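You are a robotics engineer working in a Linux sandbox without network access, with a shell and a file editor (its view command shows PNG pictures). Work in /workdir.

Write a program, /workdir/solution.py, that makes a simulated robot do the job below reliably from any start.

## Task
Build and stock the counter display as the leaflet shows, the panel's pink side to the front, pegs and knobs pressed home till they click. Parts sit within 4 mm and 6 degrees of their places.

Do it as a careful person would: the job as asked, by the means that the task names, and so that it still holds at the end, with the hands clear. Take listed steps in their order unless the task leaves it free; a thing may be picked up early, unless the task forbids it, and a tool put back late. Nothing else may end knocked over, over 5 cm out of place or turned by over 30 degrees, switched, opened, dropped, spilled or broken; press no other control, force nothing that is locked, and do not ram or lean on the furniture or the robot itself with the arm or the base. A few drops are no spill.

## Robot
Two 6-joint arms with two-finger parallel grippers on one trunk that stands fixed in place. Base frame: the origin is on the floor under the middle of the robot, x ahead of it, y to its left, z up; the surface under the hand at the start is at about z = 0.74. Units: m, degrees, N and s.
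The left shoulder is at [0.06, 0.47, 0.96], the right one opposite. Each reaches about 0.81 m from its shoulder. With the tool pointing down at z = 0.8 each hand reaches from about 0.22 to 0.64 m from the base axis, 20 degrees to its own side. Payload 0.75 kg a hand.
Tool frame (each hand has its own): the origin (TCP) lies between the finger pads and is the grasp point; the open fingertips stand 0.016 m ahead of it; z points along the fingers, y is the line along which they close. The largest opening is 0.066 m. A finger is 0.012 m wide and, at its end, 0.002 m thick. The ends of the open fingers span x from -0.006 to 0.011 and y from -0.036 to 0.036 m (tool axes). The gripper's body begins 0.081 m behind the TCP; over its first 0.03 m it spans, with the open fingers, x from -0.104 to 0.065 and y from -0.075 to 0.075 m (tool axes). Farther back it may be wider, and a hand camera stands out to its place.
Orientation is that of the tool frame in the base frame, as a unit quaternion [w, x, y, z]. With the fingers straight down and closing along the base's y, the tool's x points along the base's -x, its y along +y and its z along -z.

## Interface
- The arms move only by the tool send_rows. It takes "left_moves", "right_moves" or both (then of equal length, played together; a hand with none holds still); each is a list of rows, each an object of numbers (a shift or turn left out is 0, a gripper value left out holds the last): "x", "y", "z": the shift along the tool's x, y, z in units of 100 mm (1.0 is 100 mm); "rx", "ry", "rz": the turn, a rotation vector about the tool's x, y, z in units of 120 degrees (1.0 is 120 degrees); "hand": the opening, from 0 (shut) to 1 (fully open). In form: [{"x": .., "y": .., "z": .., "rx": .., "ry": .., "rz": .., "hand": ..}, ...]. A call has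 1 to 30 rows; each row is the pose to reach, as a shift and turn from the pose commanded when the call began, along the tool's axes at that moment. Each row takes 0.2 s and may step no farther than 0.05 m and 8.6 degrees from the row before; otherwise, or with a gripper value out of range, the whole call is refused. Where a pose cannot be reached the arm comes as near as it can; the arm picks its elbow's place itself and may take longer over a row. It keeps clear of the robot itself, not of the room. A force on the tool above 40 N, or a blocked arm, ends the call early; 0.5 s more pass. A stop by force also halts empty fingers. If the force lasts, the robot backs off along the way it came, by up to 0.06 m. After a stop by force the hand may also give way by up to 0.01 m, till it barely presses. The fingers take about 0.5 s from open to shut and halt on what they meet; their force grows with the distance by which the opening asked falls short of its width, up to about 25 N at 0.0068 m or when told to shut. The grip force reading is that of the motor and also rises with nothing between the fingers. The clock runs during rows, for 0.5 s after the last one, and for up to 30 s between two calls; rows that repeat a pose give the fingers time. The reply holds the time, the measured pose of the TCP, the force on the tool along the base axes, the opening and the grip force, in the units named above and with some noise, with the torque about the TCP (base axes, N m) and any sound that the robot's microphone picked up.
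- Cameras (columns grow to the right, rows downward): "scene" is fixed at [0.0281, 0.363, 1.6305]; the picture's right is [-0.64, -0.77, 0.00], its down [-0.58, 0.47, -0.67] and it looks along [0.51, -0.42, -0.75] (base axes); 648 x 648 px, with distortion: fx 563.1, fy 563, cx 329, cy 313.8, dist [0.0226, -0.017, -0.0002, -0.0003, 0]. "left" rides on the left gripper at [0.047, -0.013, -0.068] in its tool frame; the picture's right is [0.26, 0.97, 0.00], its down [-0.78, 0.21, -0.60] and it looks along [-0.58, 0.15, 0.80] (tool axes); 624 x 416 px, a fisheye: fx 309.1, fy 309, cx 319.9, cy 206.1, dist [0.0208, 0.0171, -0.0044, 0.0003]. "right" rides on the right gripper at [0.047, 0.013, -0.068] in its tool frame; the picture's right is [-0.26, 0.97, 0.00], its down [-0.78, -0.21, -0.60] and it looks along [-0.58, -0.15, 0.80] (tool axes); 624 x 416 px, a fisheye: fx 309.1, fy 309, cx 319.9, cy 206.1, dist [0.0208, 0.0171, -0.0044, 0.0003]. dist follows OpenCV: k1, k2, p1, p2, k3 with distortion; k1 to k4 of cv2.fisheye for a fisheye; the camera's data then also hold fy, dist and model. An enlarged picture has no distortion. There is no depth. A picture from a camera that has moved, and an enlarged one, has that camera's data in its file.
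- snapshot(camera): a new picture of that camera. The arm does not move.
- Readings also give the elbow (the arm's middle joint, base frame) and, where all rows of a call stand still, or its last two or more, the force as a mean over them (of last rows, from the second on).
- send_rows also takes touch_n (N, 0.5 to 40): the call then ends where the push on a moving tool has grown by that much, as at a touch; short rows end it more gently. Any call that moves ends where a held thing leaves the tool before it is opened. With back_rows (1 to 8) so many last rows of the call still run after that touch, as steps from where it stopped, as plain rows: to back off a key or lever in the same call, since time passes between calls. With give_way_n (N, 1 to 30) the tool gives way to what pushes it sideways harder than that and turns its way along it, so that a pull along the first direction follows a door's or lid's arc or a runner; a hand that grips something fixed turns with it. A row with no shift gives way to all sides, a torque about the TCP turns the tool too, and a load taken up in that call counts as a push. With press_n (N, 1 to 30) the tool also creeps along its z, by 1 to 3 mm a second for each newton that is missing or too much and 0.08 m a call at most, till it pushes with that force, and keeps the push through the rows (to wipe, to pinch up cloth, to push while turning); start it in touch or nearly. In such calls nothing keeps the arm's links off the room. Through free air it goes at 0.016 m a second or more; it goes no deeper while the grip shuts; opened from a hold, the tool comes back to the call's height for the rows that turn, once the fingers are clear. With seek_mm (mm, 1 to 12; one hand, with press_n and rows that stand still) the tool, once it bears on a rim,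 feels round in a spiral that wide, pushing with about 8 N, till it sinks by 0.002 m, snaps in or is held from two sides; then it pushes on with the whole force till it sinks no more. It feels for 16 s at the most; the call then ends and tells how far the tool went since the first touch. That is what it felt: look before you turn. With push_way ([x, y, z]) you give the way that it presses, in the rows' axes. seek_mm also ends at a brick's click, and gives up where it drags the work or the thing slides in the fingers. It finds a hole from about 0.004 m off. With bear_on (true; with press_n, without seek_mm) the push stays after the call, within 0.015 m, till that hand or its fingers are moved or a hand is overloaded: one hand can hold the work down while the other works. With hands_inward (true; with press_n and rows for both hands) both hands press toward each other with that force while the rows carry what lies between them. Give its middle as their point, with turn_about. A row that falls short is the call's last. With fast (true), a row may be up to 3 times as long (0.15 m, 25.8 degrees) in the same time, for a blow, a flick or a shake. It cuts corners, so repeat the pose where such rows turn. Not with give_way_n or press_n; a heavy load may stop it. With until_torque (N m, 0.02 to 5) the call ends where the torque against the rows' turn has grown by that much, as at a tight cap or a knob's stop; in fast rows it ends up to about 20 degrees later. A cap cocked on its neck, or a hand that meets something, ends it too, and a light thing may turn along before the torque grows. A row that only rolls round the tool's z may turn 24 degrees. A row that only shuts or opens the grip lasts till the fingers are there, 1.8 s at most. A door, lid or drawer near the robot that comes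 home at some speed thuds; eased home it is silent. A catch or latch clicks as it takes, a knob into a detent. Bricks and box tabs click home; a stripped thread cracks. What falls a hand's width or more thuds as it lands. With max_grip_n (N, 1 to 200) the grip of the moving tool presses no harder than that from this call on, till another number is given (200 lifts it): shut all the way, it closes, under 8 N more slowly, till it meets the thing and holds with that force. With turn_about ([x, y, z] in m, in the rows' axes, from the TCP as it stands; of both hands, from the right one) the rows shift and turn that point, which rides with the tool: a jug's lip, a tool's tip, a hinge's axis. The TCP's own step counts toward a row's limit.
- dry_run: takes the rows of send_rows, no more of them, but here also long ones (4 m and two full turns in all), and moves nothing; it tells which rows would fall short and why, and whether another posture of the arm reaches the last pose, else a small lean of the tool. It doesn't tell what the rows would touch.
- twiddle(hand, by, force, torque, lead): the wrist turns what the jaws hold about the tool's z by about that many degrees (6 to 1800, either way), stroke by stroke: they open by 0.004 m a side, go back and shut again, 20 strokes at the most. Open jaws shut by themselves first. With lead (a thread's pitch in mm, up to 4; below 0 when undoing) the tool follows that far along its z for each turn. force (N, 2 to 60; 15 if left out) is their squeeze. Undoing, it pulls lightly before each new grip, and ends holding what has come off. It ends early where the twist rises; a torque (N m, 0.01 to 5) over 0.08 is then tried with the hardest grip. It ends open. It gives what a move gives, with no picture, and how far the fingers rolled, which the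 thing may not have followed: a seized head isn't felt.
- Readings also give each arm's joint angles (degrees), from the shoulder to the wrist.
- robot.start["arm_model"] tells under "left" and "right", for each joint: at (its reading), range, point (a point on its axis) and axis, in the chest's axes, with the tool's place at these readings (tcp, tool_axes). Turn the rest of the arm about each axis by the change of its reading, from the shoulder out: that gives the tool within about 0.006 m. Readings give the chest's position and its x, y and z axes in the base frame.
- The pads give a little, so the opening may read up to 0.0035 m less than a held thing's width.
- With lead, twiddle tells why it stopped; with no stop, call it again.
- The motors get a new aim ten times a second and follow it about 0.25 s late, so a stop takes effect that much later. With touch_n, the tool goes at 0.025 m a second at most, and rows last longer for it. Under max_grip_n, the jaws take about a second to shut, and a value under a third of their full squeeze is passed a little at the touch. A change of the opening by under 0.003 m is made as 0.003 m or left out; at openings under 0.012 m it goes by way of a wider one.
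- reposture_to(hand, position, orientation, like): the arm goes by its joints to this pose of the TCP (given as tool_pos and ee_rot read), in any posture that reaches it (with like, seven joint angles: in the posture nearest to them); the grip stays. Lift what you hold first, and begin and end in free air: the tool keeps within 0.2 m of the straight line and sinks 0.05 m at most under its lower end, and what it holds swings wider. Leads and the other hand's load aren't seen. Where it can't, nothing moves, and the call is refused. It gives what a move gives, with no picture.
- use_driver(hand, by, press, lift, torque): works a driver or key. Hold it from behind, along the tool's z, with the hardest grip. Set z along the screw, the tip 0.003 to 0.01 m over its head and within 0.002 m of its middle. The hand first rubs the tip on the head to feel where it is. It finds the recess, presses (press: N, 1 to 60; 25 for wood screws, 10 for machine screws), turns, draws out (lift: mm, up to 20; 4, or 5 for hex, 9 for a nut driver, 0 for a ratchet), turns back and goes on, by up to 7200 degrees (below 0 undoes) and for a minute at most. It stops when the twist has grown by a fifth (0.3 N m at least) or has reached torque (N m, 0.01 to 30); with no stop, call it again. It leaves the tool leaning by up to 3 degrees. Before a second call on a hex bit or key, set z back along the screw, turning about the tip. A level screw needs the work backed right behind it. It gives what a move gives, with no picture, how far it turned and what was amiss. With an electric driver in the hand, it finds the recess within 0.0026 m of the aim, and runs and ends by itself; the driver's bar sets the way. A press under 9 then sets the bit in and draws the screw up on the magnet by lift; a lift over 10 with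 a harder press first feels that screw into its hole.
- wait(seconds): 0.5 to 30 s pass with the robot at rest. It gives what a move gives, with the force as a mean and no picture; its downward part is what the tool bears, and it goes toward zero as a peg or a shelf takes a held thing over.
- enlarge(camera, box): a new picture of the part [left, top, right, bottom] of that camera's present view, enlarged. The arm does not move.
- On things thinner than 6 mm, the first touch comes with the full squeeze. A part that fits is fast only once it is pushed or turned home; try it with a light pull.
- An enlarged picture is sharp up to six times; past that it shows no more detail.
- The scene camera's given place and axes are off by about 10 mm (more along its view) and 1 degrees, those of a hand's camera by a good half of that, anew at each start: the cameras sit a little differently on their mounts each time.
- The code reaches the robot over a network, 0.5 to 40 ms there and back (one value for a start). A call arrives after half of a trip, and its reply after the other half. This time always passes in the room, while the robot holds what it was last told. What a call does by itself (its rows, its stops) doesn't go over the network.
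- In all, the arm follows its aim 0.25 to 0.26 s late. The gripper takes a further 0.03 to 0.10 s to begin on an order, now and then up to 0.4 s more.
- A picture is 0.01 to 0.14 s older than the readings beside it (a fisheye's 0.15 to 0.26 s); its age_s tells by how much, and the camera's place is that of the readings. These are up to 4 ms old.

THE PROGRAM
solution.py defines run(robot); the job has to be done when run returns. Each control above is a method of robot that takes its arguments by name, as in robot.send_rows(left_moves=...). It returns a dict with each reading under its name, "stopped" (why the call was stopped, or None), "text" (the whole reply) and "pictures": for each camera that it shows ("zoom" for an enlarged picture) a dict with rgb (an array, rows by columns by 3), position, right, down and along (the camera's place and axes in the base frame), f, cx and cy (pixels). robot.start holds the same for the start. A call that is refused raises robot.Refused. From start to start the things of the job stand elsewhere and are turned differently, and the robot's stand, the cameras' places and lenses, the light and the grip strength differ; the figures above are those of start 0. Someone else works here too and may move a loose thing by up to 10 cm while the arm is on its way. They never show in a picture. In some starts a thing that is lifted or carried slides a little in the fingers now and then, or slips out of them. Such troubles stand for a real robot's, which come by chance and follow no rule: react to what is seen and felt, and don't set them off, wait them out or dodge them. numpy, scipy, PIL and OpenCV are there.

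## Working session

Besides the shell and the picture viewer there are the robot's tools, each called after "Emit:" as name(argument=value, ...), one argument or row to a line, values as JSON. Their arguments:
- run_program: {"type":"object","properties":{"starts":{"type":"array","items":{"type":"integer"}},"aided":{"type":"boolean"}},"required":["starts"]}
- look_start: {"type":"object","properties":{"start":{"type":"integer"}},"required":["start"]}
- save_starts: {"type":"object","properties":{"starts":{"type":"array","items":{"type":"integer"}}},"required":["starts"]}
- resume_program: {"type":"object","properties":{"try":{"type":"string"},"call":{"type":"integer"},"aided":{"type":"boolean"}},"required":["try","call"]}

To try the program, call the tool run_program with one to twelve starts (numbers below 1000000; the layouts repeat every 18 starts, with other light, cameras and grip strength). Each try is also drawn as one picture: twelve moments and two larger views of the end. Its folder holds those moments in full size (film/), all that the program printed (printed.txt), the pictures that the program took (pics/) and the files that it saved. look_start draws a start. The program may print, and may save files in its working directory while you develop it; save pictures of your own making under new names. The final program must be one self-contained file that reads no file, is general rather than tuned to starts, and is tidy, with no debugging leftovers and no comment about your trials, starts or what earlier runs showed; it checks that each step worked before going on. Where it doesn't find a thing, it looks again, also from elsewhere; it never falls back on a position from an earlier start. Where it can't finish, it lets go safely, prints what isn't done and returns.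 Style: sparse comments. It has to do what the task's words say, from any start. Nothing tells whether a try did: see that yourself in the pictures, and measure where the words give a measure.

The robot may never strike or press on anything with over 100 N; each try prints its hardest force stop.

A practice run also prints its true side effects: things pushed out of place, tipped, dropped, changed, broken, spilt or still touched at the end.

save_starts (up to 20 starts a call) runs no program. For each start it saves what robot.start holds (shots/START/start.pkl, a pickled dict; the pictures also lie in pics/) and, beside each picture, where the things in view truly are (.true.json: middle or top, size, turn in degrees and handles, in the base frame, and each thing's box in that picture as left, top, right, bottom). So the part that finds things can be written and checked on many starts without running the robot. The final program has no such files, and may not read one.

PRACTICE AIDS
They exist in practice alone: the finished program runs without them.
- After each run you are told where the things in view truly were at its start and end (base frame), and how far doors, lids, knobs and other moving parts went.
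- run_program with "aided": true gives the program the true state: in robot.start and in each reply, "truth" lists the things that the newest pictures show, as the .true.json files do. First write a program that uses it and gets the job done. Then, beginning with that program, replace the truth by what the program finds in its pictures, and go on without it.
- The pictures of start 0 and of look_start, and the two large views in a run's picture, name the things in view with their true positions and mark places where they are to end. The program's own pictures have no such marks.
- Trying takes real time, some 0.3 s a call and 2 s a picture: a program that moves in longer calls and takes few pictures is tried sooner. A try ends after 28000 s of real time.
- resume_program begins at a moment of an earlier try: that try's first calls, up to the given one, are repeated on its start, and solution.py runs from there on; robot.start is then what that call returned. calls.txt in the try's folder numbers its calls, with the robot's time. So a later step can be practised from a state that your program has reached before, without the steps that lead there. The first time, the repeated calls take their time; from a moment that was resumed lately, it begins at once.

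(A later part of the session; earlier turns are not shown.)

```bash
cd /workdir; python3 - <<'E'
import cv2,glob
fs=sorted(glob.glob('runs/066_start29/pics/*left.png'))
a=cv2.imread(fs[0]);b=cv2.imread(fs[1]);c=cv2.imread(glob.glob('runs/066_start29/ov/0188*')[0]);d=cv2.imread(sorted(glob.glob('runs/064_start7/ov/*_l.jpg'))[0])
import numpy as np
cv2.imwrite('v/a.png',np.vstack([np.hstack([a,b]),np.hstack([c,d])]))
E
```

```text
(no output)
```

View /workdir/v/a.png

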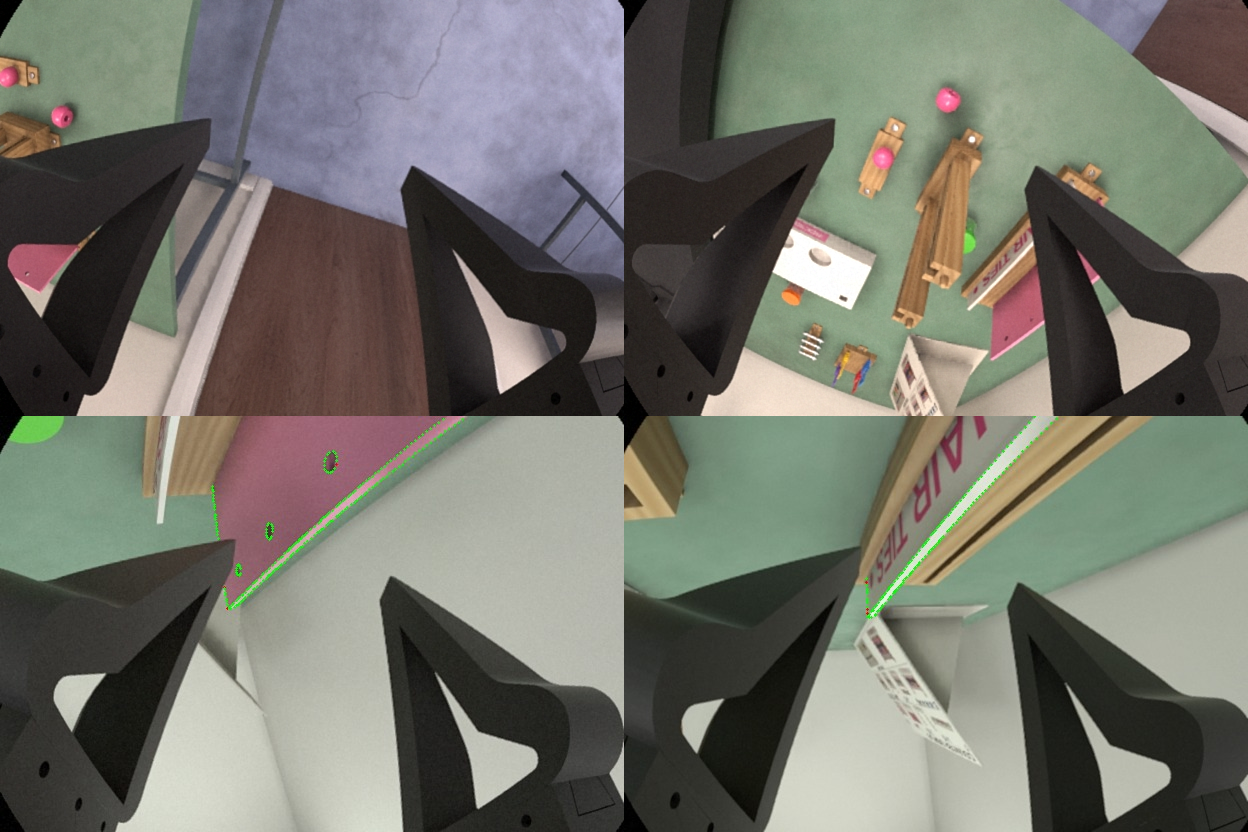

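```bash
cd /workdir; python3 - <<'E'
import cv2,glob,numpy as np
a=cv2.imread('v/a.png')
def c(x,y,r=45): return cv2.resize(a[y-r:y+r,x-r:x+r],(300,300),interpolation=cv2.INTER_CUBIC)
ims=[c(915,570),c(1085,190),c(180,490)]
f=sorted(glob.glob('runs/064_start7/pics/*left.png'));print(f[:3])
b=cv2.imread(f[1]);ims.append(cv2.resize(b[110:200,245:335],(300,300),interpolation=cv2.INTER_CUBIC))
cv2.imwrite('v/b.png',np.hstack(ims))
E
```

```text
['runs/064_start7/pics/692_left.png', 'runs/064_start7/pics/695_left.png', 'runs/064_start7/pics/731_left.png']
```

View /workdir/v/b.png

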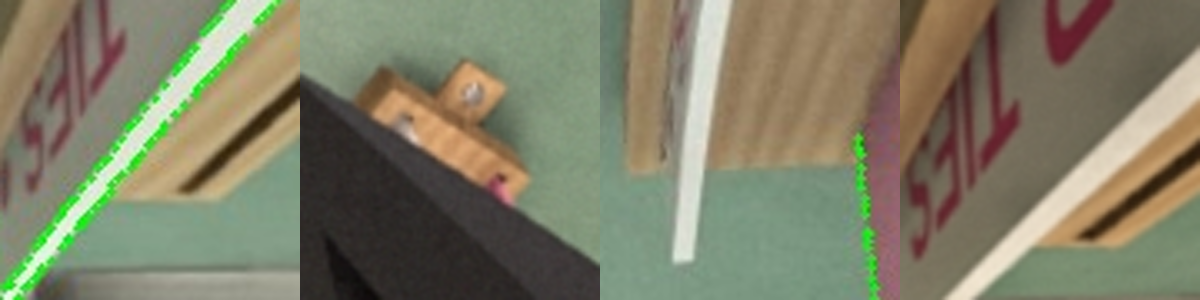

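```bash
cd /workdir; wc -l src/*.py; cat src/01_math.py src/02_parts.py src/04_belief.py
```

```text
   288 src/01_math.py
   119 src/02_parts.py
   228 src/03_vision.py
    94 src/04_belief.py
   157 src/05_arm.py
   248 src/06_motion.py
   205 src/07_looking.py
   234 src/08_finding.py
   168 src/09_handling.py
   229 src/10_base.py
   253 src/11_mating.py
   310 src/12_build.py
  2533 total
"""Builds and stocks the counter display with two arms, guided by its own pictures."""
import contextlib
import copy
import functools
import itertools

import cv2
import numpy as np
from scipy.spatial import ConvexHull
from scipy.spatial.distance import cdist
from scipy.spatial.transform import Rotation

MM = 1e-3
DEG = np.pi / 180
X, Y, Z = np.eye(3)
TABLE = 0.74
RNG = np.random.default_rng(0)


class Trouble(Exception):
    """A step that did not work."""


class NoHold(Trouble):
    """No grasp suits a part."""


class Lost(Trouble):
    """A part is not where it was thought to be."""

    def __init__(self, body):
        super().__init__(f"the {body.name} is not where it was")
        self.body = body


# ---------------------------------------------------------------- geometry

def unit(v):
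    v = np.asarray(v, float)
    return v / np.maximum(np.linalg.norm(v, axis=-1, keepdims=True), 1e-12)


def norm(v):
    return np.linalg.norm(v, axis=-1)


def rot(vector):
    return Rotation.from_rotvec(vector).as_matrix()


def rotvec(matrix):
    return Rotation.from_matrix(matrix).as_rotvec()


def pose(position=(0, 0, 0), rotation=np.eye(3)):
    m = np.zeros(np.broadcast_shapes(np.shape(position)[:-1], np.shape(rotation)[:-2]) + (4, 4))
    m[..., :3, :3], m[..., :3, 3], m[..., 3, 3] = rotation, position, 1
    return m


def turn(vector):
    return pose(rotation=rot(vector))


def spin(axis, angles):
    """Rotation matrices about one of the coordinate axes."""
    i, j = (axis + 1) % 3, (axis + 2) % 3
    m = np.zeros(np.shape(angles) + (3, 3))
    m[..., axis, axis] = 1
    m[..., i, i] = m[..., j, j] = np.cos(angles)
    m[..., j, i], m[..., i, j] = np.sin(angles), -np.sin(angles)
    return m


def inv(m):
    back = np.swapaxes(m[..., :3, :3], -1, -2)
    return pose(-(back @ m[..., :3, 3:])[..., 0], back)


def apply(m, points):
    if np.ndim(points) == 1:
        return m[..., :3, :3] @ np.asarray(points) + m[..., :3, 3]
    return np.asarray(points) @ np.swapaxes(m[..., :3, :3], -1, -2) + m[..., None, :3, 3]


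def nudge(twist):
    return pose(twist[:3], rot(twist[3:]))


def offset(a, b):
    """The shift and turn, in a's axes, that lead from pose a to pose b."""
    d = inv(a) @ b
    return np.r_[d[:3, 3], rotvec(d[:3, :3])]


def shifted(m, shift):
    return pose(shift) @ m


def adjoint(m):
    """Carries a twist from the frame m to the frame in which m is given."""
    r = m[:3, :3]
    return np.block([[r, np.cross(m[:3, 3], r.T).T], [np.zeros((3, 3)), r]])


def frame(position, z, y):
    z = unit(z)
    y = unit(y - z * (y * z).sum(-1, keepdims=True))
    return pose(position, np.stack(np.broadcast_arrays(np.cross(y, z), y, z), -1))


def between(a, b, shares):
    """Poses on the straight way from a to b."""
    shares = np.asarray(shares, float)[:, None]
    return pose(a[:3, 3] + shares * (b - a)[:3, 3], a[:3, :3] @ rot(shares * offset(a, b)[3:]))


def alignment(a, b):
    """The smallest rotation that takes direction a to direction b."""
    return rot(unit(np.cross(a, b) + 1e-9 * np.cross(a, (0.3, 0.5, 0.8))) * angle_between(a, b))


def grid(*axes):
    return np.stack(np.meshgrid(*axes, indexing="ij"), -1).reshape(-1, len(axes))


def variances(shift, twist):
    """A covariance from spreads in mm and degrees."""
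    return np.diag(np.r_[np.ones(3) * shift * MM, np.ones(3) * twist * DEG] ** 2)


def heading(angle):
    return np.stack([np.cos(angle), np.sin(angle), np.zeros(np.shape(angle))], -1)


def bearing(v):
    return np.arctan2(v[..., 1], v[..., 0])


def wrap(angle):
    return (angle + np.pi) % (2 * np.pi) - np.pi


def angle_between(a, b):
    return np.arccos(np.clip((unit(a) * unit(b)).sum(-1), -1, 1))


def aim(position, azimuth, tilt, roll=0.0):
    """A tool pose that points down, leaned by tilt towards azimuth and rolled about itself."""
    return pose(position, spin(2, azimuth) @ spin(1, np.pi - tilt) @ spin(2, roll))


# ---------------------------------------------------------------- shapes

class Solid:
    """A convex piece, kept as half spaces."""

    def __init__(self, corners):
        self.corners = np.asarray(corners, float)
        planes = ConvexHull(self.corners).equations
        self.planes = planes[np.unique(planes.round(6), axis=0, return_index=True)[1]]
        self.centre = (self.corners.min(0) + self.corners.max(0)) / 2
        self.radius = norm(self.corners - self.centre).max()

    def distance(self, points):
        return (points @ self.planes[:, :3].T + self.planes[:, 3]).max(-1)

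    def blocks(self, points, eye):
        """Whether the piece lies between each point and the eye."""
        way = eye - points
        along = np.clip(((self.centre - points) * way).sum(1) / (way * way).sum(1), 0, 1)
        near = norm(points + along[:, None] * way - self.centre) < self.radius
        height = points[near] @ self.planes[:, :3].T + self.planes[:, 3]
        slope = way[near] @ self.planes[:, :3].T
        t = -height / np.where(abs(slope) < 1e-12, 1e-12, slope)
        enter = np.where(slope <= -1e-12, t, 0).max(1, initial=0)
        leave = np.where(slope > -1e-12, t, 1).min(1, initial=1)
        near[near] = enter < leave
        return near


class Shape:
    """A part's solids, and the edges and round outlines by which a picture shows it. Sizes in mm."""

    def __init__(self, colour, spacing=1.0, roughness=0.12):
        self.colour, self.spacing, self.roughness = colour, spacing * MM, roughness * MM
        self.shiny = colour == "steel"  # its rim mirrors the room, so only abrupt changes count as its edges
        self.solids, self.rods, self.creases = [], [], []
        self.marks = np.zeros((0, 4, 3))  # point, tangent and the normals of the two faces
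        self.groups = np.zeros(0, int)

    def _add(self, marks):
        self.marks = np.concatenate([self.marks, marks])
        self.groups = np.r_[self.groups, np.full(len(marks), self.groups.max(initial=-1) + 1)]
        return self

    def edge(self, a, b, first, second):
        a, b = np.array(a) * MM, np.array(b) * MM
        n = max(2, int(norm(b - a) / self.spacing))
        return self._add(np.array([[a + (b - a) * (i + 0.5) / n, unit(b - a), unit(first), unit(second)]
                                   for i in range(n)]))

    def block(self, corners, edges=True):
        solid = Solid(np.array(corners) * MM)
        self.solids.append(solid)
        on = abs(solid.corners @ solid.planes[:, :3].T + solid.planes[:, 3]) < 1e-7
        for i, j in itertools.combinations(range(len(solid.planes)), 2):
            ends = solid.corners[on[:, i] & on[:, j]] / MM
            if edges and len(ends) == 2:
                self.edge(*ends, solid.planes[i, :3], solid.planes[j, :3])
        return self

    def box(self, xs, ys, zs, edges=True):
        return self.block(list(itertools.product(xs, ys, zs)), edges)

    def arcs(self, radius, z, first, second):
        """Marks on a circle round the z axis; the faces' normals are given by their radial and axial parts."""
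        spokes = ring_of(Z, max(16, int(2 * np.pi * radius * MM / self.spacing)))
        marks = [(radius * spokes + z * Z) * MM, np.cross(Z, spokes)] + [unit(a * spokes + b * Z) for a, b in (first, second)]
        return np.array_split(np.stack(marks, 1), 4)

    def hole(self, centre, face, radius, chamfer=0.0):
        """The rim of a round hole in a face."""
        turned = alignment(Z, face)
        for marks in self.arcs(radius, 0, (-chamfer, 1), (-1, 0)):
            self._add(marks @ turned.T + np.outer((1, 0, 0, 0), centre) * MM)
        return self

    def lathe(self, *profile, sharp=(), joints=()):
        """A convex piece turned round the z axis, from (radius, z) points that rise. The sharp ones of them
        show as edges, the joints with other pieces never, and the others where they are on the outline."""
        profile = np.array(profile, float)
        self.solids.append(Solid([(r * s + z * Z) * MM for r, z in profile for s in ring_of(Z, 12)]))
        self.rods += [np.r_[a, b] * MM for a, b in zip(profile, profile[1:])]
        normals = [(0, -1), *np.diff(profile, axis=0)[:, ::-1] * [1, -1], (0, 1)]
        for k, (radius, z) in enumerate(profile):
            for marks in self.arcs(radius, z, normals[k], normals[k + 1]) if radius and k not in joints else ():
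                self._add(marks) if k in sharp else self.creases.append(marks)
        return self

    def distance(self, points):
        return np.min([s.distance(points) for s in self.solids], axis=0)

    def radius(self):
        return max(solid.radius for solid in self.solids)

    def beads(self):
        """Small spheres (x, y, z, radius) that stand in for the shape while it is carried."""
        beads = []
        for solid in self.solids:
            on = abs(solid.corners @ solid.planes[:, :3].T + solid.planes[:, 3]) < 1e-7
            for i, j in itertools.combinations(range(len(on)), 2):
                a, b = solid.corners[[i, j]]
                if (on[i] & on[j]).sum() > 1:
                    beads += [np.r_[c, 0] for c in np.linspace(a, b, int(norm(b - a) / 0.012) + 2)]
        beads = np.array(beads)
        return beads[np.unique((beads / 0.004).round(), axis=0, return_index=True)[1]]

    def joined(self):
        """Drops the edges that lie in a joint between two pieces; holes are added after this."""
        point, _, first, second = self.marks.transpose(1, 0, 2)
        keep = (self.distance(point + 2e-4 * (first - 0.3 * second)) > 0) & \
               (self.distance(point + 2e-4 * (second - 0.3 * first)) > 0)
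        self.marks, self.groups = self.marks[keep], self.groups[keep]
        return self

    def outline(self, eye):
        """Edge marks and their groups as seen from eye, round outlines included."""
        extra = [marks[((marks[:, 2:] * (eye - marks[:, :1])).sum(-1) > 0).sum(1) == 1] for marks in self.creases]
        for r0, z0, r1, z1 in self.rods:
            taper = (r0 - r1) / (z1 - z0)
            cosine = (r0 - (eye[2] - z0) * taper) / max(norm(eye[:2]), 1e-9)
            for side in (-1, 1) if abs(cosine) < 0.95 else ():
                spoke = heading(bearing(eye) + side * np.arccos(cosine))
                a, b = r0 * spoke + z0 * Z, r1 * spoke + z1 * Z
                n = max(2, int(norm(b - a) / self.spacing))
                normal, lean = unit(spoke + taper * Z), 1e-3 * unit(eye - a)
                extra.append(np.array([[a + (b - a) * (i + 0.5) / n, unit(b - a), normal + lean, normal - lean]
                                       for i in range(n)]))
        groups = [np.full(len(marks), 1000 + k) for k, marks in enumerate(extra)]
        return np.concatenate([self.marks] + extra), np.concatenate([self.groups] + groups)


def ring_of(axis, n):
    a = unit(np.cross(axis, X if abs(axis[0]) < 0.8 else Y))
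    angles = (np.arange(n) * 2 * np.pi / n)[:, None]
    return a * np.cos(angles) + np.cross(axis, a) * np.sin(angles)


# ---------------------------------------------------------------- the parts (mm)

BASE_HEIGHT, SOCKET_U, SOCKET_V = 34.0, 142.0, 48.0
WELLS, WELL_V, WELL_DEPTH = (-75.0, 0.0, 75.0), -40.0, 12.0
POST_HEIGHT, TENON_X, TENON_LENGTH = 185.0, 4.0, 26.0
PANEL_HEIGHT, HEADER_HEIGHT = 132.0, 50.0
HOLES, HOLE_DROP = (-93.0, -31.0, 31.0, 93.0), 18.0
CARD_HOLE, CARD_OUT = 13.0, 25.0
STUB, TUB_HEIGHT = 7.5, 42.0
KNOB_FLAT, DOWEL = 11.5, 10.0


def base_shape():
    """x runs along the base, y to its rear; the origin is the middle of its top."""
    shape = Shape("white", 2.0).box((-165, 165), (-75, 75), (-BASE_HEIGHT, 0))
    for u in (-SOCKET_U, SOCKET_U):
        for a, b in ((X, Y), (Y, -X), (-X, -Y), (-Y, X)):
            middle = np.array([u, SOCKET_V, 0]) + 8.2 * a
            shape.edge(middle - 8.0 * b, middle + 8.0 * b, Z, -a)
    for u in WELLS:
        shape.hole((u, WELL_V, 0), Z, 22.2)
    return shape


def post_shape():
    """x is the way the groove opens; the origin is the foot of the dowel."""
    foot = -POST_HEIGHT
    shape = Shape("wood", 1.5).box((-8, 8), (-11, 11), (foot, 0))
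    for s in (-1, 1):
        shape.block([(x, s * y, z) for x in (8, 15.9) for y, z in ((11, 0), (4.6, 0), (3, -3.7), (3, foot), (11, foot))])
    shape.block([(TENON_X + a * half, b * half, foot - drop) for a, b in grid((-1, 1), (-1, 1))
                 for half, drop in ((8, 0), (8, TENON_LENGTH - 3), (6.5, TENON_LENGTH))])
    return shape.joined().lathe((2.8, 0), (2.8, 8), (1.55, 10), sharp=(2,), joints=(0,))


def panel_shape():
    """x runs along the panel, y to its rear; the origin is the middle of its top edge."""
    shape = Shape("pink", 1.5).box((-136.5, 136.5), (-2.5, 2.5), (-PANEL_HEIGHT, 0))
    for u in HOLES:
        shape.hole((u, -2.5, -HOLE_DROP), -Y, 4.2).hole((u, 2.5, -HOLE_DROP), Y, 4.2)
    return shape


def header_shape():
    return Shape("white", 2.0).box((-136.5, 136.5), (-2.5, 2.5), (-HEADER_HEIGHT, 0))


def peg_shape():
    """z runs towards the stub; the origin is the face of the collar that meets the panel."""
    shape = Shape("steel", 0.7, 0.17).lathe((9.5, -3), (9.5, 0), sharp=(0, 1))
    shape.lathe((5, -43), (5, -3), joints=(0, 1)).lathe((3.7, 0), (3.7, 5.7), (2.7, STUB), joints=(0,))
    return shape.lathe((2.6, -52.3), (6, -47.5), (6, -45.4), (5, -43), sharp=(0,), joints=(3,))


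def card_shape(colour):
    """y runs to the card's back; the origin is the middle of its hole."""
    shape = Shape(colour, 1.0).box((-24, 24), (-1, 1), (CARD_HOLE - 82, CARD_HOLE))
    shape.box((-29, 29), (-5.3, 5.3), (CARD_HOLE - 72, CARD_HOLE - 42), edges=False).joined()
    return shape.hole((0, -1, 0), -Y, 7.5).hole((0, 1, 0), Y, 7.5)


def knob_shape():
    """The origin is its middle, and the hole opens towards -z."""
    profile = np.array([(11.1, 0), (14, 4), (13.4, 15.6), (8, 21.7), (0, 25)]) - (0, KNOB_FLAT)
    return Shape("pink", 0.8, 0.22).lathe(*profile).hole((0, 0, 0.6 - KNOB_FLAT), -Z, 3.8)


def ball_shape():
    """Stands in for a knob while it isn't known which way up that lies."""
    angles = np.linspace(0, np.pi, 11)
    return Shape("pink", 1.5, 0.8).lathe(*(13.2 * np.column_stack([np.sin(angles), -np.cos(angles)])).round(3))


def tub_shape(colour):
    """The origin is the middle of the lid's top."""
    shape = Shape(colour, 1.0).lathe((21, -9), (21, 0), sharp=(0, 1))
    shape.solids.append(Solid([(z * Z + 20 * s) * MM for z in (-42, -9) for s in ring_of(Z, 12)]))
    return shape


def rack_shape(half_length, half_width, height):
    """A block that is screwed down by a tab at each end."""
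    shape = Shape("wood").box((-half_length, half_length), (-half_width, half_width), (0, height), False)
    return shape.box((-half_length - 24, half_length + 24), (-11, 11), (0, 6), False)


def fingers_shape(width):
    """The fingers' outline as the hand's own camera sees it, in the tool frame."""
    shape = Shape("finger", 0.8)
    corners = np.array([(13.5, 12.0, -8), (8.7, 1.5, 16), (8.7, 0, 16), (-1.1, -0.15, 15.65), (-11.8, 2.8, -14)])
    front, back, inner, outer = (1, 0, 0.35), (-1, 0, 0.33), (0, -1, -0.08), (0, 1, 0.3)
    for side in (-1, 1):
        flip = np.array([1, side, 1])
        line = (corners + Y * width / MM / 2) * flip
        for i, (first, second) in enumerate(((front, outer), (front, Z), (inner, Z), (inner, back))):
            shape.edge(line[i], line[i + 1], flip * first, flip * second)
    return shape


def finger_beads():
    """Spheres that fill one finger, whose tip's inner face lies at y = 0."""
    beads = []
    for z in (15, 12, 8.5, 4, -1.5, -8, -16, -26, -38, -50, -64):
        left, right = np.interp(z, (-64, -52, -14, 16), (-22, -29, -11.8, -1.1)), np.interp(z, (-64, -52, -35, 16), (22, 33, 21, 8.7))
        inner, outer = 0.094 * (16 - z), np.interp(z, (-64, -40, -8, 16), (28, 24, 12, 1.5))
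        radius = (outer - inner) / 2
        count = int((right - left) / max(1.6 * radius, 3.5)) + 1
        beads += [(x, inner + radius, z, radius) for x in np.linspace(left + radius, right - radius, count)]
    return np.array(beads) * MM


def palm_beads(side):
    """Spheres that fill the gripper's body, both cameras and the wrist."""
    beads = [(x, y, -84, 15) for x in (-8, 5) for y in np.linspace(-64, 64, 9)]
    beads += [(x, 0, -110, 27) for x in (-18, 0)] + [(-52, 0, -122, 17), (26, 0, -94, 14)]
    beads += [(x, y, z, 15) for x, z in ((-72, -123), (-78, -108), (-93, -115), (-94, -105)) for y in (-10, 10)]
    beads += [(55, -15 * side, -77, 13), (38, -10 * side, -84, 9), (0, 0, -150, 40), (0, 0, -195, 36)]
    return np.array(beads) * MM

# ---------------------------------------------------------------- what is believed

class Belief:
    """One Gaussian over small corrections to every uncertain pose and joint."""

    def __init__(self, size=216):
        self.cov = np.zeros((size, size))
        self.members = []

    def enrol(self, member, count):
        first = self.members[-1].slot.stop if self.members else 0
        self.members.append(member)
        return slice(first, first + count)

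    def reset(self, slot, cov):
        self.cov[slot], self.cov[:, slot] = 0, 0
        self.cov[slot, slot] = cov

    def rewrite(self, slot, rows):
        self.cov[slot] = rows @ self.cov
        self.cov[:, slot] = self.cov @ rows.T

    def learn(self, rows, info, pull, floor):
        shared = self.cov @ rows.T
        gain = shared @ np.linalg.inv(np.eye(len(rows)) + info @ (rows @ shared + floor))
        self.cov -= gain @ info @ shared.T
        self.cov = (self.cov + self.cov.T) / 2
        step = gain @ pull
        for member in self.members:
            member.correct(step[member.slot])

    def save(self):
        return self.cov.copy(), [(member, dict(vars(member))) for member in self.members]

    def restore(self, saved):
        self.cov = saved[0].copy()
        for member, state in saved[1]:
            vars(member).update(state)


class Body:
    """An uncertain pose, given in the room or in another body."""

    def __init__(self, belief, name, shape=None):
        self.belief, self.name, self.shape = belief, name, shape
        self.slot = belief.enrol(self, 6)
        self.parent, self.local, self.known = None, np.eye(4), False
        self.beads = shape.beads() if shape else None

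    @property
    def pose(self):
        return self.parent.pose @ self.local if self.parent else self.local

    @property
    def position(self):
        return self.pose[:3, 3]

    def rides_on(self, other):
        return self.parent is other or isinstance(self.parent, Body) and self.parent.rides_on(other)

    def correct(self, step):
        if step.any():
            self.local = self.local @ nudge(step)

    def slope(self):
        """How this body's twist in the room follows the belief's corrections."""
        rows = self.parent.slope() if self.parent else np.zeros((6, len(self.belief.cov)))
        rows[:, self.slot] += adjoint(self.pose)
        return rows

    def slope_from(self, other):
        return adjoint(inv(self.pose)) @ (self.slope() - (other.slope() if other else 0))

    def put(self, place, cov, parent=None, about=None):
        """Starts afresh at a pose in the room; cov is given in the frame `about`."""
        self.parent, self.known = parent, True
        self.local = inv(parent.pose) @ place if parent else place
        self.belief.reset(self.slot, 0)
        self.loosen(cov, about)

    def loosen(self, cov, about=None):
        carry = np.eye(6) if about is None else adjoint(inv(self.pose) @ about)
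        self.belief.cov[self.slot, self.slot] += carry @ cov @ carry.T

    def attach(self, parent):
        place = self.pose
        self.belief.rewrite(self.slot, self.slope_from(parent))
        self.parent, self.local = parent, inv(parent.pose) @ place if parent else place

    def doubt(self, other, point=(0, 0, 0)):
        """The covariance of a point of this body against another body, in the room's axes."""
        rows = self.pose[:3, :3] @ (adjoint(inv(pose(point))) @ self.slope_from(other))[:3]
        return rows @ self.belief.cov @ rows.T
```

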